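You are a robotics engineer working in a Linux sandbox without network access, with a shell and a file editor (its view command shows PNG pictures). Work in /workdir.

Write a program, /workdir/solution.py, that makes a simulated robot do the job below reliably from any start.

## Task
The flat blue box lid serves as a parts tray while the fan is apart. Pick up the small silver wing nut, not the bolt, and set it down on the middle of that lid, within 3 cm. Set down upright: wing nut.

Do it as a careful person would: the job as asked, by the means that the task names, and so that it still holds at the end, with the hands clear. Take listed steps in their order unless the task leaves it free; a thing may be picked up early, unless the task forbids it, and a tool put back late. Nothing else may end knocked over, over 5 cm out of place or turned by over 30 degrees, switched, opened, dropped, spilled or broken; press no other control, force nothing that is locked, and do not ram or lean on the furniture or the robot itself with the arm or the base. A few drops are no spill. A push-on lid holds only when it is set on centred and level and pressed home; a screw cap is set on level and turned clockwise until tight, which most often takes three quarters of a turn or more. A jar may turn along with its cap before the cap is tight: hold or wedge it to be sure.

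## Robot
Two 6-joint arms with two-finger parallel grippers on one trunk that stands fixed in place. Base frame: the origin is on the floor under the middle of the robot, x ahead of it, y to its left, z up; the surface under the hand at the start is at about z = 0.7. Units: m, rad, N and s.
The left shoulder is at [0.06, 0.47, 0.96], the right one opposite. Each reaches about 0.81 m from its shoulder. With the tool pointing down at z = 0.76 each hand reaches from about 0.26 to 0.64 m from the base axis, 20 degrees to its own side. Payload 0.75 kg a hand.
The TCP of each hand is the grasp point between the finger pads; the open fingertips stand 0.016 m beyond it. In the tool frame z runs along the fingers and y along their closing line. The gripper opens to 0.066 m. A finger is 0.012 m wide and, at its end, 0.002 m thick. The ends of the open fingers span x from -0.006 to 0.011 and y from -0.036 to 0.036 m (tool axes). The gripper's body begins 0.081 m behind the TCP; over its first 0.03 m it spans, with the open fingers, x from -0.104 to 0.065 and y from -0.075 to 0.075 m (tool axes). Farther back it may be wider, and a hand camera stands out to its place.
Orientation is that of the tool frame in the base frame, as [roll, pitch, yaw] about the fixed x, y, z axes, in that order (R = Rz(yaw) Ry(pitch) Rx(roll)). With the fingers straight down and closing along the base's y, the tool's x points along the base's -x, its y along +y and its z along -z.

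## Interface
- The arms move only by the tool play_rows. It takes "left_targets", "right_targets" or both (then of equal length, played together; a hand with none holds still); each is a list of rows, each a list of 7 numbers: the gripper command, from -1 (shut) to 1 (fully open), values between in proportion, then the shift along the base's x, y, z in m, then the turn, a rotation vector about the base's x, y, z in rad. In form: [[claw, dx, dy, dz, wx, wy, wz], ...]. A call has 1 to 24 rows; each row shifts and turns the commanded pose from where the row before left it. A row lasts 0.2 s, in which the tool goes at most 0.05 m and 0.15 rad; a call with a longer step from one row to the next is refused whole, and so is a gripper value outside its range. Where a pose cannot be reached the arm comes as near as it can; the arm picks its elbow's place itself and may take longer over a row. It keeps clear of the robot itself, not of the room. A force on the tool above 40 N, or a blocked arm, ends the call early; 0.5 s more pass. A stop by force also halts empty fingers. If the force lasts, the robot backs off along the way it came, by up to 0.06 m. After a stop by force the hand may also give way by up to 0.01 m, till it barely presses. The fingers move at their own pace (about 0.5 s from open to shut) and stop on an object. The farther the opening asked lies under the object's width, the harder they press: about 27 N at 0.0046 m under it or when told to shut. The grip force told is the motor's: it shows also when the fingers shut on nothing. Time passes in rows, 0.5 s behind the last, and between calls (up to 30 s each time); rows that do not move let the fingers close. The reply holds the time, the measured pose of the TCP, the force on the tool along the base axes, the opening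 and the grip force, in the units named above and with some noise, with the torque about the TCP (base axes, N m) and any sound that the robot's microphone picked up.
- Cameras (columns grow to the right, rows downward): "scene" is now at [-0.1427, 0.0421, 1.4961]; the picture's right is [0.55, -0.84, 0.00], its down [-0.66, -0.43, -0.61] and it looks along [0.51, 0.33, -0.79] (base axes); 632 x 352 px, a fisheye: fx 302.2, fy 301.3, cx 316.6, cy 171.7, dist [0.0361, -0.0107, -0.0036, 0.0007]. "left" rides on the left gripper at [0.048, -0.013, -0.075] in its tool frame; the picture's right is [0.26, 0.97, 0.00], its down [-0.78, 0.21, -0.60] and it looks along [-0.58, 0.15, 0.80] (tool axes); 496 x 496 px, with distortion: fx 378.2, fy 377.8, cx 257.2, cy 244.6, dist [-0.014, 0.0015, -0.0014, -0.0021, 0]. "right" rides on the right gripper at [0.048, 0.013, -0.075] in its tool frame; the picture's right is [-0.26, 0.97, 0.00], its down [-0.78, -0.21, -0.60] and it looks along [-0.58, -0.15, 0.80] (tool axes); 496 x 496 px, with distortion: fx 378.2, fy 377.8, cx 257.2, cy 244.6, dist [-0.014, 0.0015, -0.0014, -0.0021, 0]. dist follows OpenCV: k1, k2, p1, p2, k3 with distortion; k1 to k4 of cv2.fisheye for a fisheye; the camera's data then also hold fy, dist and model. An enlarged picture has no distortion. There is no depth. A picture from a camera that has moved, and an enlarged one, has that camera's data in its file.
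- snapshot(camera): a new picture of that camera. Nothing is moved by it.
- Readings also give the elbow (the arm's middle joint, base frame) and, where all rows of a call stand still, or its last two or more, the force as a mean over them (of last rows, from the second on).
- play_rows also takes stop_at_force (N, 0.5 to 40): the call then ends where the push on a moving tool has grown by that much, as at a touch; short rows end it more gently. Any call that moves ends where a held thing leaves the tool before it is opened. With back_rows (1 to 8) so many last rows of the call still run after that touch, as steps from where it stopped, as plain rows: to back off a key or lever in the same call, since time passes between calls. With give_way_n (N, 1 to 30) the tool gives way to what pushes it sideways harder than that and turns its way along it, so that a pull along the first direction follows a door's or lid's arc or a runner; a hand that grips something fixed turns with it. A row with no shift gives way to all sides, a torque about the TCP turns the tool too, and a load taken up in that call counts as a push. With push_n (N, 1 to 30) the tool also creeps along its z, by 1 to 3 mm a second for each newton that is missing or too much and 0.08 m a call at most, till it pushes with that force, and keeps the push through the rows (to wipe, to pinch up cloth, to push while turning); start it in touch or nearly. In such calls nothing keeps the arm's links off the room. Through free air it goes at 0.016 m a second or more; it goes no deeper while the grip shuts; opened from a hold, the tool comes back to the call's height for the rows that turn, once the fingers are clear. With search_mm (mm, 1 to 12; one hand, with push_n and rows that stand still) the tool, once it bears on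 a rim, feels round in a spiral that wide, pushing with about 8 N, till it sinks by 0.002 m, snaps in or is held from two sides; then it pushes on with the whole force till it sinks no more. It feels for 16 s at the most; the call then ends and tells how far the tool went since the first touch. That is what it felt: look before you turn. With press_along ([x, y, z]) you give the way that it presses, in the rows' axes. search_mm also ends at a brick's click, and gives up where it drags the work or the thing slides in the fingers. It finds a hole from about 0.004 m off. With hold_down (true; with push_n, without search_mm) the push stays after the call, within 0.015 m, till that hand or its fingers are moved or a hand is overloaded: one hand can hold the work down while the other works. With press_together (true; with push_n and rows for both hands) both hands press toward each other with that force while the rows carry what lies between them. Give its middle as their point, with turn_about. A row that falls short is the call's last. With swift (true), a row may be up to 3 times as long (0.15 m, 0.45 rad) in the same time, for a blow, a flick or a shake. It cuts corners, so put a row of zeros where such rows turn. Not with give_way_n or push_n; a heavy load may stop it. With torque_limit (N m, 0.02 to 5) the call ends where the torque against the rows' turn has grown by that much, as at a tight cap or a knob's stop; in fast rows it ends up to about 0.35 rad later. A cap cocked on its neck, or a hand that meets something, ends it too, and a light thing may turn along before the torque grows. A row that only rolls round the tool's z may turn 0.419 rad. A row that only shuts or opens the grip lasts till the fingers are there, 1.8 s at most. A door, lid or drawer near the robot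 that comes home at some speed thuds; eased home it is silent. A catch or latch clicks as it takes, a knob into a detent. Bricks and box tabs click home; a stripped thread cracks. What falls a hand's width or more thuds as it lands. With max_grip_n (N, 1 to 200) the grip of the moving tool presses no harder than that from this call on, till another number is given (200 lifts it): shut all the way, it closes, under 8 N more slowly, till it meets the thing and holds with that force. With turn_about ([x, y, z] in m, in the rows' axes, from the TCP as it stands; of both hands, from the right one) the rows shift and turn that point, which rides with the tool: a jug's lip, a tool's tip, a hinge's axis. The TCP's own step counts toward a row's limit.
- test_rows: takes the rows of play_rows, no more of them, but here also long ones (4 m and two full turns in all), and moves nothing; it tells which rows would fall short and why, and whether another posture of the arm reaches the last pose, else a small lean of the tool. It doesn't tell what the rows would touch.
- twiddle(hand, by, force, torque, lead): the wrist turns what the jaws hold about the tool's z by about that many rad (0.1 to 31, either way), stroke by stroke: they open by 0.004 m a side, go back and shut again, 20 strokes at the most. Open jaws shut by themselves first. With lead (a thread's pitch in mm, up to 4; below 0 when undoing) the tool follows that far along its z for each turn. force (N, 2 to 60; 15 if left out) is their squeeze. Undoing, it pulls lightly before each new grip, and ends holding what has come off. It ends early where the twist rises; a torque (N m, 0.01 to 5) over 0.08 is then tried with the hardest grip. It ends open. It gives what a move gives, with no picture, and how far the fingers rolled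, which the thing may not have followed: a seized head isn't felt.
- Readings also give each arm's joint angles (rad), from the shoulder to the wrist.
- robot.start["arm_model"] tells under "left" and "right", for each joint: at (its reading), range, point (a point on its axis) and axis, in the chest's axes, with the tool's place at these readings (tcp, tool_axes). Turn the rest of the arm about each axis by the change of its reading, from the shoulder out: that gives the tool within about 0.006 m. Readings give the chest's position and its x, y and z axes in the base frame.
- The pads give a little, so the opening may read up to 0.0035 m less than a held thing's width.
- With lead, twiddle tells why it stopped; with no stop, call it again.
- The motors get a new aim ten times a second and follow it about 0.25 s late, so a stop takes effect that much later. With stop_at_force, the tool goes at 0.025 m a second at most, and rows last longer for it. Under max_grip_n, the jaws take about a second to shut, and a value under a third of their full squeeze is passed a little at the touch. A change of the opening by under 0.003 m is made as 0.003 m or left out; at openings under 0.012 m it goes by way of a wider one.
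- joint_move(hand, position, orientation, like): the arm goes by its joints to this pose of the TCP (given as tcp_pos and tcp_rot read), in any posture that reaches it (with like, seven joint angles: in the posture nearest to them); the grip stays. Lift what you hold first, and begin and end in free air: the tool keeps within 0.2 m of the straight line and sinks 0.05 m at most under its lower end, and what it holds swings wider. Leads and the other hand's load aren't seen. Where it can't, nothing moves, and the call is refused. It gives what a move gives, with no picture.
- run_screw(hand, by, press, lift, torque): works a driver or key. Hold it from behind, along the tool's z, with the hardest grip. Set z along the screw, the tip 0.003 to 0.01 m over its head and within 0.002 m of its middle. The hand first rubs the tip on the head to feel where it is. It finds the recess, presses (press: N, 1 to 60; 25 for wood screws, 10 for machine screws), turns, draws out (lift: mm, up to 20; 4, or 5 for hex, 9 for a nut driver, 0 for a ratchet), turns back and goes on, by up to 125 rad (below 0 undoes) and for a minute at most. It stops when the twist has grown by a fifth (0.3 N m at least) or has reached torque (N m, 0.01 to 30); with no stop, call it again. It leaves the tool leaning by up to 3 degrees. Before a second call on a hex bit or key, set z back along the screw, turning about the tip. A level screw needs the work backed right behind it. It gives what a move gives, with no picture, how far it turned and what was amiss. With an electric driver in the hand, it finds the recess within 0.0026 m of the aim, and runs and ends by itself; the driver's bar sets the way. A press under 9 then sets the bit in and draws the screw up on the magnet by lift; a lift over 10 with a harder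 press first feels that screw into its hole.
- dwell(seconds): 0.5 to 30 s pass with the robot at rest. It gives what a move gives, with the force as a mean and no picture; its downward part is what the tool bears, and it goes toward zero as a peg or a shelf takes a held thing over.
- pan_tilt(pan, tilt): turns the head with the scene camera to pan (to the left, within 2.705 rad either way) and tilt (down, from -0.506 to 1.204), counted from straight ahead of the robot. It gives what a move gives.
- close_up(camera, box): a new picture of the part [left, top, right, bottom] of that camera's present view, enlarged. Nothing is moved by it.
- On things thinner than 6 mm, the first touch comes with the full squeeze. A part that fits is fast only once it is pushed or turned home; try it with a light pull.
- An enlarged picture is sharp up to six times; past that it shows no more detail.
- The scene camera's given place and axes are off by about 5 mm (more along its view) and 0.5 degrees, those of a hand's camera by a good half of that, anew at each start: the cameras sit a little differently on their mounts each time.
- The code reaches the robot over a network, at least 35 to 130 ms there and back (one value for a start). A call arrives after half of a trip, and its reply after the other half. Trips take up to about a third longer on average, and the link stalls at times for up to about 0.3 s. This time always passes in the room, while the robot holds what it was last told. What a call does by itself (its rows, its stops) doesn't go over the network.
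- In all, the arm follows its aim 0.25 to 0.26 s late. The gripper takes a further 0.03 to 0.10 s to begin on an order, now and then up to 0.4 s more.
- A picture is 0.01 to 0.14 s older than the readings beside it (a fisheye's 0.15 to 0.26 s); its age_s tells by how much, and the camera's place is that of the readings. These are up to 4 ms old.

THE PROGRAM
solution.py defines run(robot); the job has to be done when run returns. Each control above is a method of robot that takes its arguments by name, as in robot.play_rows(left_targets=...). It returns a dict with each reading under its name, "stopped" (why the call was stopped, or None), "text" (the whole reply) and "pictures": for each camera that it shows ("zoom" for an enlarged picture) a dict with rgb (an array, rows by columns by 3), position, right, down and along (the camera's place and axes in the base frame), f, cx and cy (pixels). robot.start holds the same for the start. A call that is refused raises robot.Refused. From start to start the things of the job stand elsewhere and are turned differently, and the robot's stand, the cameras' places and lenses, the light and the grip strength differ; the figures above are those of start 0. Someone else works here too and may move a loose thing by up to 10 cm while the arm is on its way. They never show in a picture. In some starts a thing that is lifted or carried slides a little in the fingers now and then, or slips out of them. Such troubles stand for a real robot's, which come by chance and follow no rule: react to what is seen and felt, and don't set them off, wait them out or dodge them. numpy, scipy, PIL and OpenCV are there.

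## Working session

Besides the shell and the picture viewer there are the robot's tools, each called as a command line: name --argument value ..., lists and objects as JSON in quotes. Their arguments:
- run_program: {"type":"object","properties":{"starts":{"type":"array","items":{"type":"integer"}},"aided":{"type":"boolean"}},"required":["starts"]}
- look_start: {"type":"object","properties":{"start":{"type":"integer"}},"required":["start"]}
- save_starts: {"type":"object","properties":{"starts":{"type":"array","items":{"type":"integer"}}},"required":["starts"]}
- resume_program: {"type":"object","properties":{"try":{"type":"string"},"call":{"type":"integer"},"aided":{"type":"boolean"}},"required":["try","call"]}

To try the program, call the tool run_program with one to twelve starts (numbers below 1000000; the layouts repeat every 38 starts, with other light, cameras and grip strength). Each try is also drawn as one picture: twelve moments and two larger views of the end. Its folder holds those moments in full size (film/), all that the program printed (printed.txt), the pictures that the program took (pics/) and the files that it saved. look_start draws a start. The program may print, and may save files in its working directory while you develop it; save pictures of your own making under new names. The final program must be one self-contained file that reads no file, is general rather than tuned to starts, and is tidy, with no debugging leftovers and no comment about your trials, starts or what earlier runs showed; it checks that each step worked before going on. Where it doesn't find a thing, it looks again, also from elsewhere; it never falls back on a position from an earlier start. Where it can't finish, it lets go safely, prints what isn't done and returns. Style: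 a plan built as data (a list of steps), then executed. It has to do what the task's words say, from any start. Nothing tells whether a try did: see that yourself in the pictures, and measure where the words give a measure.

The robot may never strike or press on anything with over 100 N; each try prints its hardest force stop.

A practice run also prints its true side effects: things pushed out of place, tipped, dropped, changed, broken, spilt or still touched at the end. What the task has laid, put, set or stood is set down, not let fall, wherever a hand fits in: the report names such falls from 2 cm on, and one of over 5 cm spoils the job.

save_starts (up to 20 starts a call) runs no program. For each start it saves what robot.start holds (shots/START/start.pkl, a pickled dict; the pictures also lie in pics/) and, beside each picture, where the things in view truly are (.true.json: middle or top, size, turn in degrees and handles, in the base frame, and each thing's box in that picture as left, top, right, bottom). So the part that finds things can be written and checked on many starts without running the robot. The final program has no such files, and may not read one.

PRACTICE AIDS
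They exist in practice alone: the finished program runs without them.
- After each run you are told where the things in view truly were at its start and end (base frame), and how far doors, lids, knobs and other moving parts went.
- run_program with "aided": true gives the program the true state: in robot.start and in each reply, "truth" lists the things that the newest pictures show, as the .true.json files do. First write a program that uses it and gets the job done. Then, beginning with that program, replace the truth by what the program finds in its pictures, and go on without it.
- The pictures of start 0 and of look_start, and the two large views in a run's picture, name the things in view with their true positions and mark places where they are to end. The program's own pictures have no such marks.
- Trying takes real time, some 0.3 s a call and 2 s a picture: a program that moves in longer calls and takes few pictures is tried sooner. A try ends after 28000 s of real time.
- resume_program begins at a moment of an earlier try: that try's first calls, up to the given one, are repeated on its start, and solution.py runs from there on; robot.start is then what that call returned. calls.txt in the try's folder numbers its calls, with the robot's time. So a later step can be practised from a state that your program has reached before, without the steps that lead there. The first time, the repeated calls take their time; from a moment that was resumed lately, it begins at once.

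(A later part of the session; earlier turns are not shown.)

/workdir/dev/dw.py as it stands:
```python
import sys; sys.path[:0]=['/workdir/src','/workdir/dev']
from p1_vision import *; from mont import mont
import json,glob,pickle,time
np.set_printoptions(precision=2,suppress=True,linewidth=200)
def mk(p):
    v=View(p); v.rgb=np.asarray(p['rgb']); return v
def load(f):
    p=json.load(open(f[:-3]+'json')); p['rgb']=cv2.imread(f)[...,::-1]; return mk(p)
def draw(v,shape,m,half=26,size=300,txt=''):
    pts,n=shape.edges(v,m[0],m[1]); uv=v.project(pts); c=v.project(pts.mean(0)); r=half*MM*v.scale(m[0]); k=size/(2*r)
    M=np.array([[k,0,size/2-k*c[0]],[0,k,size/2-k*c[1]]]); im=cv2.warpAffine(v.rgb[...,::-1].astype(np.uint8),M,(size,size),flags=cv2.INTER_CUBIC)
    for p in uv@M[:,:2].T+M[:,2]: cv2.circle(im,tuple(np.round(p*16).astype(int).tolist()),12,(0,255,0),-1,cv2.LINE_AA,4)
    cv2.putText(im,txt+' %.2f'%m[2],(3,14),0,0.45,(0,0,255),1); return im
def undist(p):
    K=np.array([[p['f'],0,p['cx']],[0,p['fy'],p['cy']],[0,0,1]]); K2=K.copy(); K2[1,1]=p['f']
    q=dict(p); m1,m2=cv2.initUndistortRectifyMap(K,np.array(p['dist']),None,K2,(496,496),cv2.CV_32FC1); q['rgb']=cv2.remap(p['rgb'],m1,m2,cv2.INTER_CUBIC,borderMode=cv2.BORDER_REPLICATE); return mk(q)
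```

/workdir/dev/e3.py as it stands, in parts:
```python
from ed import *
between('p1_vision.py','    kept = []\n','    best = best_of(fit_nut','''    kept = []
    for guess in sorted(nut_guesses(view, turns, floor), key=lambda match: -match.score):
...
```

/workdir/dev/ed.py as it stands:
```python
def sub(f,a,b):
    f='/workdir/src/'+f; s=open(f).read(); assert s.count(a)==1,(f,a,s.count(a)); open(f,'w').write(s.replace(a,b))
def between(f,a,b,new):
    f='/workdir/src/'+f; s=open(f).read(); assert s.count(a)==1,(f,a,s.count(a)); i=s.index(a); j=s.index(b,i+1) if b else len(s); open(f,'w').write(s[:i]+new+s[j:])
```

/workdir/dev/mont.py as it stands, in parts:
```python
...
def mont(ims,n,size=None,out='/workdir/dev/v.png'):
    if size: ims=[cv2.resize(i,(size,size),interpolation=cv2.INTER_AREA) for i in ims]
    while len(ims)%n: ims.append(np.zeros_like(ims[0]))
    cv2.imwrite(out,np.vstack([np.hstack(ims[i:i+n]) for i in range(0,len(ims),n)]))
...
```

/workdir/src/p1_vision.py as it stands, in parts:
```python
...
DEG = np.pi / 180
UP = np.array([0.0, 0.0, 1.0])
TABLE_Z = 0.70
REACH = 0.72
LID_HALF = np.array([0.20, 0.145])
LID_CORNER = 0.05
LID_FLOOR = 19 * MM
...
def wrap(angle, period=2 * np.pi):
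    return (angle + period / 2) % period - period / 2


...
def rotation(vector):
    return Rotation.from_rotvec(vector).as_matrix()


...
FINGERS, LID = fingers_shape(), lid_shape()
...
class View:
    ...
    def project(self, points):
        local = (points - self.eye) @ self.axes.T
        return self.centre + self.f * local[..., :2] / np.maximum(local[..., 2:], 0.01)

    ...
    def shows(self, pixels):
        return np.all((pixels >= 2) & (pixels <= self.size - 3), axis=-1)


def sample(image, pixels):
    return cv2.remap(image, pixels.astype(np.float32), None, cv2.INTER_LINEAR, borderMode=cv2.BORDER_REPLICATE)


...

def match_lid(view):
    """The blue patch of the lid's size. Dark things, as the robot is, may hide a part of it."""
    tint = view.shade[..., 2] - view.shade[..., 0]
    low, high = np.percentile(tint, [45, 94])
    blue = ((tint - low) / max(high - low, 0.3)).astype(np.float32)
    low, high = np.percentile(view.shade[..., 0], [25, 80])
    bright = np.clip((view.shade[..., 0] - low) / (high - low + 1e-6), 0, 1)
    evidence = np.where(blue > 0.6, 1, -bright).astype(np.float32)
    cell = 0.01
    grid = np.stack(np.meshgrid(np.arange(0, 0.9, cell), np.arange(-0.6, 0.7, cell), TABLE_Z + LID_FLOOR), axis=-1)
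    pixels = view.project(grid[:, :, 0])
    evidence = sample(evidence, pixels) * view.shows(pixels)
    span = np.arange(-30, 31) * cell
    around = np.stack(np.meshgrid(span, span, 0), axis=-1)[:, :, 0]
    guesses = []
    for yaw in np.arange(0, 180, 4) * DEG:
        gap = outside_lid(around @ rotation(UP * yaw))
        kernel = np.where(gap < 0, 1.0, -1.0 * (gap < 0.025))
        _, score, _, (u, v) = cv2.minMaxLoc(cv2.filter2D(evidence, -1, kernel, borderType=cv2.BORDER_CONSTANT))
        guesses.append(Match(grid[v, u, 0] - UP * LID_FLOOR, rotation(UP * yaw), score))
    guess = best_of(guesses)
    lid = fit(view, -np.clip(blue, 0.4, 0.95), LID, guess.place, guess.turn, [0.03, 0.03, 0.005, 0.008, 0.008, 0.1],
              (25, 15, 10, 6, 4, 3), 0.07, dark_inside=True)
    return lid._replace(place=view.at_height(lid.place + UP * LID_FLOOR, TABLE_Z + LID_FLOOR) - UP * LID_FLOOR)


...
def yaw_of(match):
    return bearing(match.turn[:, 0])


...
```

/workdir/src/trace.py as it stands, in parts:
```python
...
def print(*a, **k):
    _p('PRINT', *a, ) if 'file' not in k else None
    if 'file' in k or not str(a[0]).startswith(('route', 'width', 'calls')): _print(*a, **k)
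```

```bash
cd /workdir/dev; cat > lidset.py <<'EOF'
from dw import *
import os
def fish(p):
    K=np.array([[p['f'],0,p['cx']],[0,p['fy'],p['cy']],[0,0,1]]); f=p['f']*1.15; K2=np.array([[f,0,400],[0,f,220],[0,0,1]])
    m1,m2=cv2.fisheye.initUndistortRectifyMap(K,np.array(p['dist']),np.eye(3),K2,(800,440),cv2.CV_32FC1)
    q=dict(p,f=f,cx=400,cy=220); q['rgb']=cv2.remap(p['rgb'],m1,m2,cv2.INTER_CUBIC,borderMode=cv2.BORDER_REPLICATE); return mk(q)
def lidset():
    out=[]; seen=set()
    for d in sorted(glob.glob('/workdir/runs/01[3-9]_*')+glob.glob('/workdir/runs/0[2-9]*_*')):
        s=d.split('start')[1]
        if s in seen or not os.path.exists(d+'/log.pkl'): continue
        log=pickle.load(open(d+'/log.pkl','rb')); z=sorted(glob.glob(d+'/pics/*_zoom.png'))
        c=[l for l in log if l[0]=='close_up']
        t=[t for t in (c[0][2].get('truth') or []) if t['name']=='box lid'] if c else []
        if t: out.append(('r'+s,z[0],t[0])); seen.add(s)
    for d in sorted(glob.glob('/workdir/shots/*')):
        t=[t for t in json.load(open(d+'/pics/000_scene.true.json'))['things'] if t['name']=='box lid']
        if t: out.append(('s'+d.split('/')[-1],d+'/pics/000_scene.png',t[0]))
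    return out
def view_of(e):
    if e[0][0]=='r': return load(e[1])
    p=json.load(open(e[1][:-3]+'json')); p['rgb']=cv2.imread(e[1])[...,::-1].copy(); return fish(p)
EOF
cat > b15.py <<'EOF'
from lidset import *
R=[]
for e in lidset():
    v=view_of(e); t=e[2]; c=np.array(t['centre']); T=rotation(UP*t['yaw']*DEG)
    g=np.array([(x,y,.007) for x in np.linspace(-.17,.17,12) for y in np.linspace(-.12,.12,9)])@T.T+c; g=g[g[:,0]>0.27]
    col=np.median(sample(v.shade,v.project(g)[None])[0],axis=0); med=np.median(v.shade.reshape(-1,3)-v.shade.reshape(-1,3)[:,1:2],axis=0)
    R.append((col[2]-col[0],col[2]-col[1],col[1],med[2]-med[0],med[2]))
R=np.array(R); print(len(R)); print(np.percentile(R,[0,5,50,95,100],axis=0)); print(np.percentile(R[:,:2]-R[:,3:],[0,5,50,95,100],axis=0))
EOF
python3 b15.py
```

```text
139
[[ 0.27  0.19  4.52 -0.27 -0.15]
 [ 0.35  0.25  4.68 -0.21 -0.14]
 [ 0.48  0.32  4.83 -0.12 -0.09]
 [ 0.58  0.37  5.01 -0.04 -0.03]
 [ 0.62  0.4   5.13  0.02 -0.  ]]
[[0.44 0.31]
 [0.52 0.36]
 [0.59 0.4 ]
 [0.66 0.44]
 [0.69 0.46]]
```

```bash
cd /workdir/dev; cat > b16.py <<'EOF'
from lidset import *
from multiprocessing import Pool
def one(e):
    v=view_of(e); m=match_lid(v); t=e[2]
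    return e[0],m.score,*((m.place-t['centre'])[:2]*1000),wrap(yaw_of(m)-t['yaw']*DEG,np.pi)/DEG
if __name__=='__main__':
    cv2.setNumThreads(1); R=Pool().map(one,lidset())
    for k in 'rs':
        A=np.array([r[1:] for r in R if r[0][0]==k]); print(k,len(A),'score',np.percentile(A[:,0],[0,5,50]),'err',np.percentile(np.hypot(A[:,1],A[:,2]),[50,90,100]),'mean',A[:,1:3].mean(0),'yaw',np.abs(A[:,3]).max())
    print([(r[0],round(r[1],2),round(r[2]),round(r[3])) for r in R if r[1]<0.33 or np.hypot(r[2],r[3])>20])
EOF
python3 b16.py; cat > /tmp/e.py <<'EOF'
from ed import *
f='p1_vision.py'
between(f,'def match_lid(view):','    span = np.arange(-30','''def match_lid(view):
    """The blue patch of the lid's size. The robot's front and its dark arms may hide a part of it."""
    tint = view.shade[..., 2] - view.shade[..., :2].max(axis=2)
    blue = (tint - np.median(tint)) / 0.42
    low, high = np.percentile(view.shade[..., 0], [25, 80])
    bright = np.clip((view.shade[..., 0] - low) / (high - low + 1e-6), 0, 1)
    evidence = np.where(blue > 0.55, 1, -bright).astype(np.float32)
    cell = 0.01
    grid = np.stack(np.meshgrid(np.arange(0, 0.9, cell), np.arange(-0.6, 0.7, cell), TABLE_Z + LID_FLOOR), axis=-1)
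    pixels = view.project(grid[:, :, 0])
    evidence = sample(evidence, pixels) * view.shows(pixels) * (grid[:, :, 0, 0] > HIDDEN_X)
''')
sub(f,'REACH = 0.72\n','REACH = 0.72\nHIDDEN_X = 0.245  # nearer than this, the robot\'s front hides the table from its head\n')
EOF
PYTHONPATH=. python3 /tmp/e.py; python3 b16.py
```

```text
r 79 score [0.06 0.41 0.51] err [  8.27  14.96 451.77] mean [6.31 2.1 ] yaw 82.09125721045012
s 60 score [0.25 0.34 0.43] err [10.44 19.82 65.86] mean [6.47 3.28] yaw 1.2672737222846973
[('r42', 0.42, 21, 3), ('r78', 0.26, 12, 10), ('r83', 0.51, -18, 9), ('r90', 0.48, 19, -8), ('r96', 0.06, 436, 117), ('s10', 0.41, 20, 9), ('s11', 0.35, 20, 4), ('s19', 0.36, 18, 10), ('s216', 0.36, -26, -11), ('s34', 0.25, 65, 8), ('s36', 0.41, 21, 5), ('s37', 0.29, 5, 8), ('s9', 0.29, 3, -1)]
r 79 score [0.26 0.41 0.51] err [ 8.17 14.37 22.16] mean [0.61 0.62] yaw 1.0721506147094542
s 60 score [0.23 0.36 0.45] err [10.53 19.48 64.77] mean [5.67 3.15] yaw 1.0958404537078137
[('r42', 0.39, 22, 2), ('r78', 0.26, 12, 9), ('r83', 0.51, -18, 9), ('r90', 0.47, 18, -8), ('s10', 0.4, 20, 8), ('s12', 0.33, 2, 10), ('s19', 0.35, 19, 10), ('s216', 0.36, -26, -12), ('s34', 0.23, 64, 8)]
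```

```bash
cd /workdir/dev; python3 - <<'EOF'
from lidset import *
ims=[]
for e in lidset():
    if e[0] in ('r78','s34','r42','r96'):
        v=view_of(e); m=match_lid(v); ims.append(draw(v,LID,m,300,380,e[0]))
mont(ims,4)
EOF
```

```text
(no output)
```

View /workdir/dev/v.png

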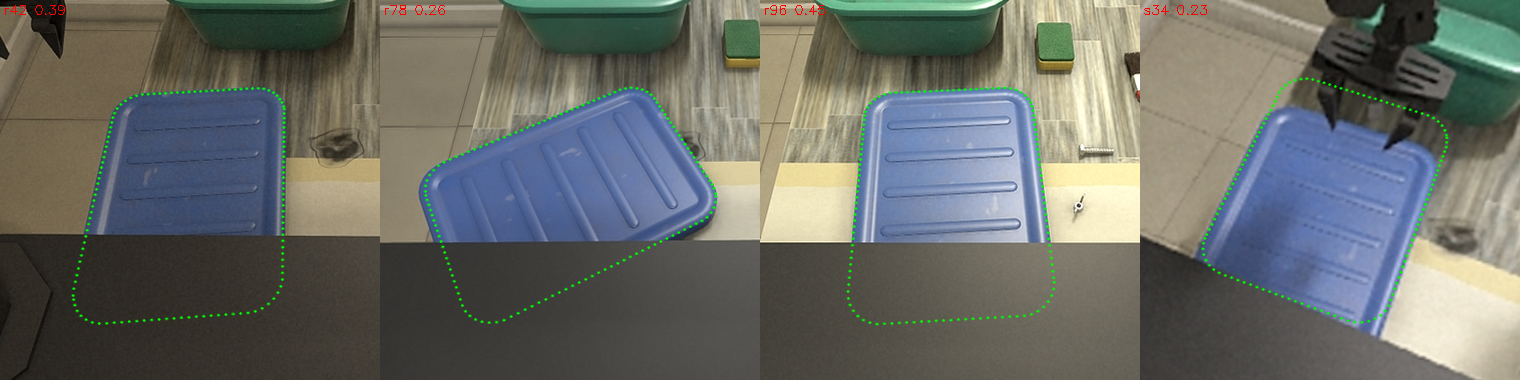

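```bash
cd /workdir/dev; cat > /tmp/e.py <<'EOF'
from ed import *
f='p1_vision.py'
between(f,'def match_lid(view):','    span = np.arange(-30','''def match_lid(view):
    """The blue patch of the lid's size. The robot's front may hide a part of it."""
    tint = view.shade[..., 2] - view.shade[..., :2].max(axis=2)
    blue = (tint - np.median(tint)) / 0.42
    cell = 0.01
    grid = np.stack(np.meshgrid(np.arange(0, 0.9, cell), np.arange(-0.6, 0.7, cell), TABLE_Z + LID_FLOOR), axis=-1)
    pixels = view.project(grid[:, :, 0])
    evidence = np.sign(sample(blue, pixels) - 0.55) * view.shows(pixels) * (grid[:, :, 0, 0] > HIDDEN_X)
''')
EOF
PYTHONPATH=. python3 /tmp/e.py; python3 b16.py; python3 - <<'EOF'
from lidset import *
ims=[]
for e in lidset():
    if e[0] in ('r78',):
        v=view_of(e); m=match_lid(v); t=e[2]; print(m,t); ims.append(draw(v,LID,m,270,500,e[0]))
        tint = v.shade[..., 2] - v.shade[..., :2].max(axis=2); blue = (tint - np.median(tint)) / 0.42
        v.rgb=np.repeat((blue*170+40).clip(0,255)[...,None],3,2); ims.append(draw(v,LID,m,270,500,e[0]))
mont(ims,2)
EOF
```

```text
r 79 score [0.25 0.41 0.51] err [ 8.17 14.37 22.16] mean [0.62 0.63] yaw 1.0721506147094542
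s 60 score [0.33 0.36 0.45] err [10.09 17.9  28.64] mean [4.59 3.07] yaw 1.0958404537078137
[('r42', 0.39, 22, 2), ('r78', 0.25, 12, 9), ('r83', 0.51, -18, 9), ('r90', 0.47, 18, -8), ('s10', 0.4, 20, 8), ('s12', 0.33, 2, 10), ('s19', 0.35, 19, 10), ('s216', 0.36, -26, -12)]
Match(place=array([0.33, 0.18, 0.7 ]), turn=array([[-0.49, -0.87, -0.  ],
       [ 0.87, -0.49, -0.  ],
       [ 0.  , -0.  ,  1.  ]]), score=0.2541862907016738, posture=None) {'name': 'box lid', 'centre': [0.314, 0.172, 0.712], 'size': [0.4, 0.29, 0.024], 'yaw': 119.0, 'tilt': 0, 'foot_top_z': [0.7, 0.723]}
```

View /workdir/dev/v.png

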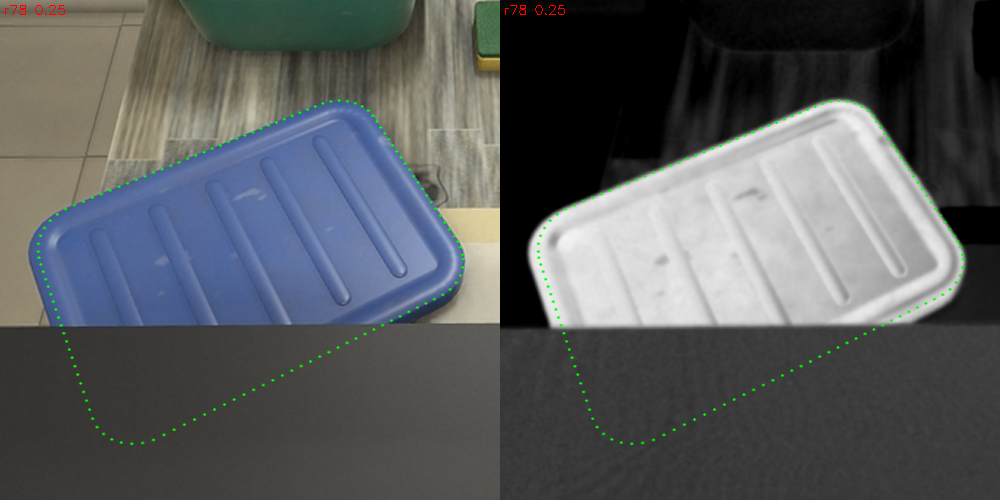

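```bash
cd /workdir/dev; for z in 0.012 0.025; do sed -i -E "s/\[0.03, 0.03, 0\.[0-9]+, 0.008/[0.03, 0.03, $z, 0.008/" ../src/p1_vision.py; python3 b16.py; done; cat b10.py | head -30
```

```text
r 79 score [0.4  0.43 0.51] err [ 8.12 14.4  20.6 ] mean [0.28 0.57] yaw 1.077770445212895
s 60 score [0.34 0.37 0.45] err [10.06 17.63 28.6 ] mean [4.4  3.05] yaw 1.1055629942643985
[('r42', 0.44, 20, 3), ('s10', 0.43, 20, 8), ('s19', 0.37, 18, 10), ('s216', 0.36, -26, -11)]
r 79 score [0.41 0.43 0.51] err [ 8.16 14.28 20.34] mean [0.21 0.54] yaw 1.0901312142823831
s 60 score [0.34 0.37 0.45] err [10.   17.61 28.59] mean [4.35 3.04] yaw 1.113644398597381
[('r42', 0.45, 20, 3), ('s10', 0.43, 20, 8), ('s19', 0.37, 18, 10), ('s216', 0.36, -26, -12)]
from ds import *
e=[e for e in dataset(('015',)) if e['run']=='015_start41' and e['call']==14][0]
v=load(e['file']); UPRIGHT = [rotation(UP * yaw) for yaw in np.arange(0, 180, 6) * DEG]
G=sorted(nut_guesses(v,UPRIGHT,lambda p:.7),key=lambda m:-m.score)
ims=[]
for i,g in enumerate(G[:400]):
    if err(g,e['truth'])[0]<0.03 and len(ims)<3:
        f=fit_nut(v,g); print(i,g.score,g.place,f.score,err(f,e['truth'])); ims.append(draw(v,NUT,f,32,300))
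print([(round(g.score,2),g.place.round(3)[:2].tolist()) for g in G[:8]])
mont(ims,3)
```

```bash
cd /workdir; ls; wc -l src/*.py; cat build.sh; ls runs | tail -20
```

```text
build.sh
dev
pics
runs
shots
solution.py
src
start0
  355 src/p1_vision.py
  213 src/p2_arm.py
  396 src/p3_job.py
   28 src/t_drop.py
   20 src/t_map.py
   24 src/t_tip.py
   22 src/t_under.py
   74 src/trace.py
 1132 total
#!/bin/bash
cd /workdir/src
if [ "$1" = final ]; then cat p1_vision.py p2_arm.py p3_job.py > ../solution.py; else cat p1_vision.py p2_arm.py p3_job.py trace.py "$@" > ../solution.py; fi
python3 -m py_compile ../solution.py && rm -rf ../__pycache__ && wc -l ../solution.py
020_start82
020_start83
021_start84
021_start85
021_start86
021_start87
021_start88
021_start89
022_start90
022_start91
022_start92
022_start93
022_start94
022_start95
023_start90
023_start91
023_start93
023_start94
023_start96
023_start97
```

```bash
cd /workdir; cat src/p1_vision.py
```

```text
"""Carry the wing nut to the middle of the blue box lid and leave it standing there."""
from collections import namedtuple
from itertools import product

import cv2
import numpy as np
from scipy.spatial import ConvexHull
from scipy.spatial.transform import Rotation

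MM = 0.001
DEG = np.pi / 180
UP = np.array([0.0, 0.0, 1.0])

TABLE_Z = 0.70
REACH = 0.72
HIDDEN_X = 0.245  # nearer than this, the robot's front hides the table from its head
LID_HALF = np.array([0.20, 0.145])
LID_CORNER = 0.05
LID_FLOOR = 19 * MM
TIP = np.array([3.7, 0, 16]) * MM  # the middle of the fingertips in the tool frame
FULL_OPENING = 66 * MM

Match = namedtuple("Match", "place turn score posture", defaults=[None])
# A way the nut can rest: its shape, the turn after which it looks alike, the opening that goes round it,
# the height at which the fingertips come to rest, and the swing that stands it up.
Posture = namedtuple("Posture", "shape period opening ledge swing")


class Setback(Exception):
    """A step did not work out."""


# ---------------------------------------------------------------- geometry

def length(vector):
    return np.linalg.norm(vector, axis=-1)


def unit(vector):
    return vector / np.maximum(length(vector)[..., None], 1e-12)


def wrap(angle, period=2 * np.pi):
    return (angle + period / 2) % period - period / 2


def bearing(vector):
    return np.arctan2(vector[..., 1], vector[..., 0])


def level(angle):
    """The level unit vector of that bearing."""
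    return np.stack([np.cos(angle), np.sin(angle), np.zeros_like(angle)], axis=-1)


def rotation(vector):
    return Rotation.from_rotvec(vector).as_matrix()


def euler(axes, *angles):
    angles = np.stack(angles, axis=-1)
    return Rotation.from_euler(axes, angles.reshape(-1, len(axes))).as_matrix().reshape(angles.shape[:-1] + (3, 3))


def ring(radius, z, count=32):
    angles = (np.arange(count) + 0.5) * 2 * np.pi / count
    return np.column_stack([radius * np.cos(angles), radius * np.sin(angles), np.full(count, z)])


class Shape:
    """Convex parts, and closed creases on them, whose visible edges can be drawn for any view."""

    def __init__(self, parts, creases=(), spacing=MM):
        self.parts, self.creases, self.spacing = parts, list(creases), spacing
        self.faces = [np.unique(ConvexHull(part).equations.round(7), axis=0) for part in parts]

    def edges(self, view, place, turn):
        """Points on the visible edges (base frame) and their normals in the picture."""
        loops = []
        for part in self.parts:
            pixels = view.project(part @ turn.T + place).astype(np.float32)
            loops.append(part[cv2.convexHull(pixels, returnPoints=False)[:, 0]])
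        points, sides = [], []
        for loop in loops + self.creases:
            side = np.roll(loop, -1, axis=0) - loop
            along = np.append(0, np.cumsum(length(side)))
            marks = np.arange(0, along[-1], self.spacing)
            index = np.searchsorted(along, marks, "right") - 1
            sides.append(unit(side[index]))
            points.append(loop[index] + sides[-1] * (marks - along[index])[:, None])
        points, sides = np.vstack(points), np.vstack(sides)
        sight = unit((view.eye - place) @ turn - points)
        seen = np.ones(len(points), bool)
        for faces in self.faces:
            gap = points @ faces[:, :3].T + faces[:, 3] + 0.15 * MM
            rate = sight @ faces[:, :3].T + 1e-9
            enter = np.where(rate < 0, -gap / rate, 0).max(axis=1)
            leave = np.where(rate > 0, -gap / rate, np.inf).min(axis=1)
            seen &= leave < enter
        points, sides = points[seen] @ turn.T + place, sides[seen] @ turn.T
        tangents = unit(view.project(points + 0.1 * MM * sides) - view.project(points))
        return points, tangents[:, ::-1] * [1, -1]


def nut_shape(turn, grip):
    """The wing nut at rest in that turn. The origin is on the ground, under the point so many millimetres along
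    the nut's axis where the fingers take it. They close along y."""
    hub = np.vstack([ring(8.07, 0), ring(6.05, 8.3), ring(5.55, 8.8)])
    profile = np.vstack([[(5, 0.7), (15.86, 10.46), (5, 8.45)], ring(3.24, 0, 16)[:, :2] + (15.75, 16.3)])
    wings = [np.array([(side * x, y, z) for x, z in profile for y in (-1.25, 1.25)]) for side in (1, -1)]
    parts, creases = [hub, *wings], [ring(3.7, 8.8), ring(5.9, 8.7), ring(3.7, 0)]
    origin = np.append(turn[:2, 2] * grip, (np.vstack(parts) @ turn[2]).min())
    return Shape(*([(points @ turn.T - origin) * MM for points in group] for group in (parts, creases)))


def fingers_shape():
    """The ends of the fully open fingers in the tool frame."""
    corners = np.array([(-1.3, 0, 16), (8.85, 0, 16), (-1.3, 2.6, 16), (8.26, 2.6, 16),
                        (-13.9, 3.36, -20), (18.7, 3.36, -20), (15.6, 18, -20), (-7, 18, -20)]) * MM
    return Shape([(corners + (0, FULL_OPENING / 2, 0)) * (1, side, 1) for side in (1, -1)], spacing=1.5 * MM)


def lid_shape():
    """The origin is on the table under the middle, x runs along the long side."""
    loops = [ring(LID_CORNER - inset, z) for inset, z in ((0, 12 * MM), (3 * MM, 22 * MM))]
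    spread = np.append(LID_HALF - LID_CORNER, 0)
    return Shape([np.vstack([loop + np.sign(loop) * spread for loop in loops])], spacing=10 * MM)


FINGERS, LID = fingers_shape(), lid_shape()
STANDING = Posture(nut_shape(np.eye(3), 0), np.pi, 30 * MM, 0, 0)
FLAT = Posture(nut_shape(euler("zy", 90 * DEG, 90 * DEG), 16), 2 * np.pi, 52 * MM, 0, 65 * DEG)
PROPPED = Posture(nut_shape(euler("zy", 90 * DEG, 113 * DEG), 5), 2 * np.pi, 19 * MM, 6 * MM, 0)
POSTURES = (STANDING, FLAT, PROPPED)
ANY_REST = [Match(None, rotation(UP * yaw), 0.0, posture) for posture in POSTURES
            for yaw in np.arange(0, posture.period, 6 * DEG)]


def outside_lid(local):
    """How far points, given in the lid's frame, lie outside its outline (below 0: inside)."""
    beyond = np.abs(local[..., :2]) - (LID_HALF - LID_CORNER)
    return length(np.maximum(beyond, 0)) + np.minimum(beyond.max(axis=-1), 0) - LID_CORNER


# ---------------------------------------------------------------- seeing

class View:
    """A picture with its camera."""

    def __init__(self, picture):
        self.eye = np.array(picture["position"], float)
        self.axes = Rotation.from_matrix([picture[key] for key in ("right", "down", "along")]).as_matrix()
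        self.f = picture["f"]
        self.centre = np.array([picture["cx"], picture["cy"]])
        rgb = np.asarray(picture["rgb"], np.float32)
        self.size = np.array(rgb.shape[1::-1])
        self.shade = np.log(cv2.GaussianBlur(rgb, (0, 0), 0.8) + 20)

    def project(self, points):
        local = (points - self.eye) @ self.axes.T
        return self.centre + self.f * local[..., :2] / np.maximum(local[..., 2:], 0.01)

    def on_plane(self, pixel, z):
        ray = np.append((pixel - self.centre) / self.f, 1.0) @ self.axes
        return self.eye + ray * (z - self.eye[2]) / min(ray[2], -0.05)

    def at_height(self, point, z):
        """The point at that height which is seen in the same direction."""
        return self.on_plane(self.project(point), z)

    def scale(self, point):
        """Pixels to a metre at that point."""
        return self.f / max((point - self.eye) @ self.axes[2], 0.01)

    def shows(self, pixels):
        return np.all((pixels >= 2) & (pixels <= self.size - 3), axis=-1)


def sample(image, pixels):
    return cv2.remap(image, pixels.astype(np.float32), None, cv2.INTER_LINEAR, borderMode=cv2.BORDER_REPLICATE)


def clutter(view, spots):
    """The sharpest contrast within a finger's reach of each spot. Bare table has little, a thing has much."""
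    slopes = [cv2.Sobel(cv2.GaussianBlur(view.shade, (0, 0), 1), cv2.CV_32F, *order, scale=1 / 8)
              for order in ((1, 0), (0, 1))]
    disc = np.vstack([ring(radius, 0, 64) for radius in np.arange(1, 45, 3) * MM])
    return sample(np.hypot(*slopes).max(axis=2), view.project(spots[:, None] + disc)).max(axis=1)


def edge_offsets(image, pixels, normals, reach, contrast, dark_inside):
    """For each point the way along its normal to the likeliest edge, and that edge's clearness (0 to 1)."""
    steps = np.arange(-np.ceil(reach) - 1, np.ceil(reach) + 1.1, 0.5)
    spots = pixels[:, None] + steps[None, :, None] * normals[:, None]
    tangents = normals[:, None, ::-1] * [1, -1]
    lines = [np.atleast_3d(sample(image, spots + k * tangents)) for k in (-1.5, 0, 1.5)]
    mean = sum(lines) / 3
    across = mean[:, 2:] - mean[:, :-2]
    along = (lines[2] - lines[0])[:, 1:-1] / 3
    steps = steps[1:-1]
    strength = np.maximum(across.mean(axis=2), 0) if dark_inside else np.sqrt((across ** 2).mean(axis=2))
    askew = np.sqrt((along ** 2).mean(axis=2))
    peak = (strength >= np.roll(strength, 1, axis=1)) & (strength > np.roll(strength, -1, axis=1))
    peak[:, [0, -1]] = False
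    clear = peak * np.maximum(strength - 1.5 * askew, 0) / (strength + contrast)
    best = np.argmax(clear * np.exp(-(steps / reach) ** 2), axis=1).clip(1, len(steps) - 2)
    rows = np.arange(len(pixels))
    left, middle, right = (strength[rows, best + k] for k in (-1, 0, 1))
    shift = 0.25 * (right - left) / np.maximum(2 * middle - left - right, 1e-9)
    return steps[best] + shift.clip(-0.5, 0.5), clear[rows, best]


def quarter(normals):
    """Sorts edges into four directions."""
    return np.round(bearing(normals) * 4 / np.pi).astype(int) % 4


def balanced_mean(values, normals):
    """A mean that is high only if edges of every direction do well: a mere streak or rim gets little."""
    ways = quarter(normals)
    means = [values[ways == way].mean() for way in range(4) if (ways == way).sum() > 3]
    return float(np.exp(np.mean(np.log(np.add(means, 0.02)))))


def fit(view, image, shape, place, turn, doubt, reaches, contrast, dark_inside=False, pivot=np.zeros(3)):
    """Move a shape till its edges lie on the image's.

    doubt: how far off its place (m) and turn (rad) may be; reaches: how far each pass looks for edges (mm).
    """
    change, score = np.zeros(6), 0.0
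    prior = np.diag(1 / np.square(doubt))
    for reach in reaches:
        points, normals = shape.edges(view, place, turn)
        if len(points) < 20:
            return Match(place, turn, 0.0)
        pixels = view.project(points)
        width = np.clip(reach * MM * view.scale(place), 1.5, 60)
        offsets, clear = edge_offsets(image, pixels, normals, width, contrast, dark_inside)
        clear *= view.shows(pixels)
        score = balanced_mean(clear * np.exp(-(offsets / width) ** 2), normals)
        middle = place + turn @ pivot
        motions = list(np.eye(3)) + [np.cross(axis, points - middle) for axis in np.eye(3)]
        slopes = np.column_stack([((view.project(points + 1e-5 * motion) - pixels) * normals).sum(axis=1) / 1e-5
                                  for motion in motions])
        step = np.zeros(6)
        for _ in range(4):
            weight = clear / (1 + ((offsets - slopes @ step) / (0.4 * width)) ** 2) / width ** 2
            step = np.linalg.solve(slopes.T @ (slopes * weight[:, None]) + prior,
                                   slopes.T @ (weight * offsets) - prior @ change)
        change += step
        turn = rotation(step[3:]) @ turn
        place = middle + step[:3] - turn @ pivot
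    return Match(place, turn, score)


def best_of(matches):
    return max(matches, key=lambda match: match.score, default=Match(np.zeros(3), np.eye(3), 0.0))


def match_fingers(view, tcp, turn):
    """The tool's pose as the hand's own camera sees it."""
    shifts = np.array([(x, y, z) for x in (-5, 0, 5) for y in (-3, 3) for z in (-3, 3)]) * MM
    return best_of(fit(view, view.shade, FINGERS, tcp + turn @ shift, turn, [0.005] * 3 + [0.003] * 3,
                       (5, 4, 3, 2, 1.5, 1, 0.6, 0.6), 0.15, dark_inside=True) for shift in shifts)


def match_lid(view):
    """The blue patch of the lid's size. The robot's front may hide a part of it."""
    tint = view.shade[..., 2] - view.shade[..., :2].max(axis=2)
    blue = (tint - np.median(tint)) / 0.42
    cell = 0.01
    grid = np.stack(np.meshgrid(np.arange(0, 0.9, cell), np.arange(-0.6, 0.7, cell), TABLE_Z + LID_FLOOR), axis=-1)
    pixels = view.project(grid[:, :, 0])
    evidence = np.sign(sample(blue, pixels) - 0.55) * view.shows(pixels) * (grid[:, :, 0, 0] > HIDDEN_X)
    span = np.arange(-30, 31) * cell
    around = np.stack(np.meshgrid(span, span, 0), axis=-1)[:, :, 0]
    guesses = []
    for yaw in np.arange(0, 180, 4) * DEG:
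        gap = outside_lid(around @ rotation(UP * yaw))
        kernel = np.where(gap < 0, 1.0, -1.0 * (gap < 0.025))
        _, score, _, (u, v) = cv2.minMaxLoc(cv2.filter2D(evidence, -1, kernel, borderType=cv2.BORDER_CONSTANT))
        guesses.append(Match(grid[v, u, 0] - UP * LID_FLOOR, rotation(UP * yaw), score))
    guess = best_of(guesses)
    lid = fit(view, -np.clip(blue, 0.4, 0.95), LID, guess.place, guess.turn, [0.03, 0.03, 0.025, 0.008, 0.008, 0.1],
              (25, 15, 10, 6, 4, 3), 0.07, dark_inside=True)
    return lid._replace(place=view.at_height(lid.place + UP * LID_FLOOR, TABLE_Z + LID_FLOOR) - UP * LID_FLOOR)


def direction_maps(patch):
    """For twelve directions, where the patch has a clearer edge that way than its surroundings."""
    gx, gy = (cv2.Sobel(patch, cv2.CV_32F, *order, scale=1 / 8) for order in ((1, 0), (0, 1)))
    xx, xy, yy = ((a * b).mean(axis=2) for a, b in ((gx, gx), (gx, gy), (gy, gy)))
    strength = np.sqrt(xx + yy) + 1e-9
    maps = []
    for angle in np.arange(12) * np.pi / 12:
        c, s = np.cos(angle), np.sin(angle)
        share = (c * c * xx + 2 * c * s * xy + s * s * yy) / strength ** 2
        response = cv2.dilate((share ** 4 * strength / (strength + 0.03)).astype(np.float32), np.ones((2, 2)))
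        maps.append(response - 0.8 * cv2.blur(response, (15, 15)))
    return maps


def nut_guesses(view, rests, floor):
    """For each part of the picture and each way of resting, where the nut's edges match best."""
    def hub_at(pixel):
        return view.on_plane(pixel, floor(view.on_plane(pixel, TABLE_Z + LID_FLOOR + 8 * MM)) + 8 * MM)

    count = np.ceil(view.size / (0.24 * view.f)).astype(int)
    cell, rim = view.size / count, 60
    for index in np.ndindex(*count):
        middle = (np.array(index) + 0.5) * cell
        spot = hub_at(middle)
        zoom = 2.2 / MM / view.scale(spot)
        if not 0.1 < zoom < 2.5:
            continue
        span = np.ceil(cell * zoom).astype(int)
        grid = np.stack(np.meshgrid(*(np.arange(n + 2 * rim) - rim - n / 2 for n in span)), axis=-1)
        maps = direction_maps(sample(cv2.GaussianBlur(view.shade, (0, 0), 0.5 / zoom), middle + grid / zoom))
        for rest in rests:
            points, normals = rest.posture.shape.edges(view, spot - 8 * MM * UP, rest.turn)
            shifts = (np.round((view.project(points) - middle) * zoom).astype(int) + rim).clip(0, 2 * rim)
            totals = np.zeros((4, *span[::-1]), np.float32)
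            for (u, v), way, k in zip(shifts, quarter(normals), np.round(bearing(normals) * 12 / np.pi).astype(int)):
                totals[way] += maps[k % 12][v:v + span[1], u:u + span[0]]
            _, score, _, corner = cv2.minMaxLoc(np.sqrt(np.maximum(totals, 0)).sum(axis=0) ** 2)
            there = hub_at(middle + (np.array(corner) - span / 2 - 0.5) / zoom)
            if length(there[:2]) < REACH:
                yield rest._replace(place=there - 8 * MM * UP, score=score / np.sqrt(len(points) + 1))


def fit_nut(view, guess):
    nut = fit(view, view.shade, guess.posture.shape, guess.place, guess.turn, [0.008] * 3 + [0.06, 0.06, 0.2],
              (1.5, 1.2, 1, 0.8, 0.6, 0.5, 0.5), 0.012, pivot=10 * MM * UP)
    return nut._replace(posture=guess.posture, score=nut.score * (1 if guess.posture is STANDING else 0.85))


def yaw_of(match):
    return bearing(match.turn[:, 0])


def swung(match, *yaws):
    return [match._replace(turn=rotation(UP * yaw * DEG) @ match.turn) for yaw in yaws]


def match_nut(view, rests, floor, tries=12, last=None):
    """The best match of the wing nut, resting in one of these ways at the height that floor(point) gives."""
    kept = {posture: [] for posture in POSTURES}
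    for guess in sorted(nut_guesses(view, rests, floor), key=lambda match: -match.score):
        others = kept[guess.posture]
        apart = [abs(wrap(yaw_of(guess) - yaw_of(other), guess.posture.period))
                 for other in others if length(guess.place - other.place) < 15 * MM]
        if len(others) < tries and len(apart) < 3 and min(apart, default=np.pi) > 16 * DEG:
            others.append(guess)
    best = best_of(fit_nut(view, guess) for guess in sum(kept.values(), [last]) if guess)
    return best_of([best] + [fit_nut(view, guess) for guess in swung(best, -20, -10, 0, 10, 20) if guess.posture])
```

```bash
cd /workdir; cat src/p2_arm.py
```

```text
# ---------------------------------------------------------------- cameras and arms

class Camera:
    """Takes enlarged pictures of chosen places. Its pose is kept in the frame of what carries it."""

    def __init__(self, robot, name, picture, carrier=(np.zeros(3), np.eye(3))):
        view, (origin, turn) = View(picture), carrier
        self.robot, self.name = robot, name
        self.fisheye = picture.get("model") == "fisheye"
        self.f, self.centre, self.size = view.f, view.centre, view.size
        self.eye, self.axes = (view.eye - origin) @ turn, view.axes @ turn

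    def part(self, box):
        reply = self.robot.close_up(camera=self.name, box=[int(round(side)) for side in box])
        return View(reply["pictures"]["zoom"])

    def whole(self):
        return self.part([0, 0, *self.size])

    def around(self, point, radius):
        """What lies within radius of a point that is given in the carrier's frame."""
        ray = self.axes @ (point - self.eye)
        angle = np.arctan2(length(ray[:2]), ray[2])
        pixel = self.centre + self.f * unit(ray[:2]) * (angle if self.fisheye else np.tan(min(angle, 1.2)))
        half = np.clip(self.f * radius / length(ray), self.size.max() / 12, self.size / 2)
        pixel = np.clip(pixel, half, self.size - half)
        return self.part([*(pixel - half), *(pixel + half)])


def stance(tip, heading=0.0, lean=0.0):
    """A hand's pose as five numbers: its fingertips' place, the way its camera faces, and how far the
    fingers point that way instead of down. The fingers close level, across the heading."""
    return np.stack(np.broadcast_arrays(*np.moveaxis(np.asarray(tip, float), -1, 0), heading, lean), axis=-1)


def raised(pose, height):
    return pose + [0, 0, height, 0, 0]


def drawn_back(pose, gap):
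    return pose - np.append(gap * tool_pose(pose)[1][:, 2], [0, 0])


def tool_pose(pose):
    turn = euler("ZY", pose[..., 3], np.pi - pose[..., 4])
    return pose[..., :3] - turn @ TIP, turn


def path_through(poses, step=0.04, swing=0.13):
    """The stances on straight lines through these, without the first."""
    path = []
    for here, there in zip(poses, poses[1:]):
        count = np.ceil(max(length((there - here)[:3]) / step, length((there - here)[3:]) / swing))
        path.extend(np.linspace(here, there, int(count) + 1)[1:])


def rows_between(start, end, claw, step=0.045, swing=0.14):
    shift, turn = end[0] - start[0], Rotation.from_matrix(end[1] @ start[1].T).as_rotvec()
    count = int(np.ceil(max(length(shift) / step, length(turn) / swing, 1)))
    return [[claw, *(shift / count).tolist(), *(turn / count).tolist()]] * count


class Arm:
    """One arm. Its joints (waist, shoulder, elbow, twist, pitch, roll) sag and stick, so each is aimed past
    its goal by what it has been seen to lack."""

    STICKING = np.array([3, 19, 7, 3, 4, 3]) * 1e-3
    LEAST_MOVE = np.array([0.8, 0.8, 0.8, 3, 3, 3]) * 1e-3

    def __init__(self, robot, name):
        self.robot, self.name, self.reply = robot, name, robot.start
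        model = robot.start["arm_model"][name]
        shoulder, elbow, wrist = np.array(model["point"])[[1, 3, 5]]
        self.shoulder = shoulder + robot.start["chest position"]
        self.upper, self.fore, self.hand = length(np.diff([shoulder, elbow, wrist, model["tcp"]], axis=0))
        self.camera = Camera(robot, name, robot.start["pictures"][name], self.pose())
        self.seen_tip = None
        self.claw = 1.0
        self.forget_aim()
        self.shoulder_end = self.aim[1] + model["range"][1][1] - model["at"][1]

    def read(self, what):
        return np.array(self.reply[f"{self.name}_{what}"], float)

    def pose(self):
        return self.read("tcp_pos"), Rotation.from_euler("xyz", self.read("tcp_rot")).as_matrix()

    def in_base(self, point):
        tcp, turn = self.pose()
        return tcp + turn @ point

    def in_tool(self, point):
        tcp, turn = self.pose()
        return (point - tcp) @ turn

    def stance(self):
        tcp, turn = self.pose()
        waist, _, _, twist, pitch, roll = self.joints(tcp, turn)
        wound = waist - roll - twist * np.cos(pitch)
        heading = wound + wrap(bearing(np.cross(turn[:, 1], UP)) - wound)
        return stance(self.in_base(TIP), heading, -np.arcsin(turn[2, 0]))

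    def forget_aim(self):
        self.aim, self.sag = self.joints(*self.pose()), np.zeros(6)

    def joints(self, tcp, turn):
        wrist = tcp - self.hand * turn[..., 2] - self.shoulder
        cosine = (length(wrist) ** 2 - self.upper ** 2 - self.fore ** 2) / (2 * self.upper * self.fore)
        elbow = np.arccos(np.clip(cosine, -1, 1))
        shoulder = (np.arccos(unit(wrist)[..., 2])
                    - np.arctan2(self.fore * np.sin(elbow), self.upper + self.fore * np.cos(elbow)))
        rest = np.swapaxes(euler("ZY", bearing(wrist), shoulder + elbow), -1, -2) @ turn
        return np.stack([bearing(wrist), shoulder, elbow, bearing(rest[..., 2]),
                         np.arccos(np.clip(rest[..., 2, 2], -1, 1)), bearing(rest[..., 2, :] * [-1, 1, 1])], axis=-1)

    def pose_at(self, joints):
        upper = euler("ZY", joints[0], joints[1])
        fore = euler("ZY", joints[0], joints[1] + joints[2])
        turn = fore @ euler("ZYZ", *joints[3:])
        return self.shoulder + self.upper * upper[:, 2] + self.fore * fore[:, 2] + self.hand * turn[:, 2], turn

    def strain(self, poses):
        """How awkward each stance is: 0 with all joints well inside their range, infinite near its end."""
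        _, shoulder, elbow, twist, pitch, roll = np.moveaxis(self.joints(*tool_pose(poses)), -1, 0)
        room = np.array([2 * (self.shoulder_end - 0.11 - shoulder), elbow - 0.68, 2.75 - elbow,
                         2.6 - abs(twist), pitch - 0.2, 2.0 - pitch, 2.9 - abs(roll)])
        return np.where(room < 0, np.inf, np.maximum(1 - room / 0.35, 0) ** 2).sum(axis=0)

    def unwound(self, pose):
        """The same stance, with its heading counted from the arm's own direction."""
        outward = bearing(pose[:3] - self.shoulder)
        return stance(pose[:3], outward + wrap(pose[3] - outward), pose[4])

    def can_follow(self, poses):
        """Whether the way through these stances is smooth for the joints, and clear of the robot itself."""
        poses = [self.stance(), *poses]
        path = path_through(poses)
        if np.isinf(self.strain(path)).any() or (np.abs(np.diff(self.joints(*tool_pose(path)), axis=0)) > 0.7).any():
            return False
        marks = [self.pose_at(self.aim)] + [tool_pose(pose) for pose in path_through(poses, 1.0, 0.8)]
        rows = [rows_between(a, b, self.claw, np.inf, np.inf)[0] for a, b in zip(marks, marks[1:])]
        return "every row is in reach" in self.robot.test_rows(**{self.name + "_targets": rows})["text"]

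    def play(self, rows, **options):
        for first in range(0, len(rows), 24):
            self.reply = self.robot.play_rows(**{self.name + "_targets": rows[first:first + 24]}, **options)
            if self.reply["stopped"] or "out of reach" in self.reply["text"]:
                self.forget_aim()
                raise Setback(f"the {self.name} arm was stopped: {self.reply['stopped'] or 'out of reach'}")

    def play_aims(self, aims):
        marks = [self.pose_at(aim) for aim in [self.aim, *aims]]
        self.play([row for a, b in zip(marks, marks[1:]) for row in rows_between(a, b, self.claw)])
        self.aim = aims[-1]

    def follow(self, goals):
        """Lead the joints through these angles, then learn from where they came to rest."""
        start = here = self.joints(*self.pose())
        aims, way = [self.aim], np.zeros(6)
        for goal in goals:
            moves = np.abs(goal - here) > self.LEAST_MOVE
            back = moves & (np.sign(goal - here) != way)
            way = np.where(moves, np.sign(goal - here), way)
            if back[:3].any():
                aims.append(np.where(back, here + self.sag + way * self.STICKING, aims[-1]))
            aims.append(np.where(moves, goal + self.sag + way * self.STICKING, aims[-1]))
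            here = np.where(moves, goal, here)
        self.play_aims(aims[1:])
        end = self.joints(*self.pose())
        lag = self.aim - end
        self.sag = np.where((np.abs(end - start) > 0.004) & (way != 0), lag - way * self.STICKING,
                            np.clip(self.sag, lag - self.STICKING, lag + self.STICKING))

    def go(self, *poses, within=0.02, step=0.04):
        """Take the hand through these stances, and trim the last till it is read within that distance."""
        self.follow(self.joints(*tool_pose(path_through([self.stance(), *poses], step))))
        for _ in range(4):
            miss = poses[-1][:3] - self.in_base(TIP)
            if length(miss) < within:
                break
            tcp, turn = self.pose()
            self.follow([self.joints(tcp + miss, turn)])

    def lower_to_touch(self, lowest):
        """Go down toward that point in short steps till the hand no longer follows, then take the pressure off."""
        angles, free_forces = self.stance()[3:], []
        heights, leads = [self.in_base(TIP)[2]], [(self.aim, self.sag)] * 2
        while heights[-1] > lowest[2] and len(heights) < 50:
            self.follow([self.joints(*tool_pose(stance([*lowest[:2], heights[-1] - 2 * MM], *angles)))])
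            leads.append((self.aim, self.sag))
            heights.append(self.in_base(TIP)[2])
            force, sunk = self.read("ft_force")[2], heights[-2] - heights[-1]
            if sunk > 1.2 * MM:
                free_forces.append(force)
            push = force - np.median(free_forces or [10])
            stalled = push > 4 and len(heights) > 4 and heights[-4] - heights[-1] < 2 * MM
            if stalled or (push > 13 and sunk < 0.8 * MM):
                aim, self.sag = leads[-4 if stalled else -3]
                return self.play_aims([aim])
        raise Setback("no surface was felt under the hand")

    def open_to(self, width):
        self.claw = float(2 * width / FULL_OPENING - 1)
        self.play([[self.claw, 0, 0, 0, 0, 0, 0]])

    def holds(self):
        return self.claw == -1 and self.read("gripper_width") > MM

    def look(self, point, radius):
        return self.camera.around(self.in_tool(point), radius)
```

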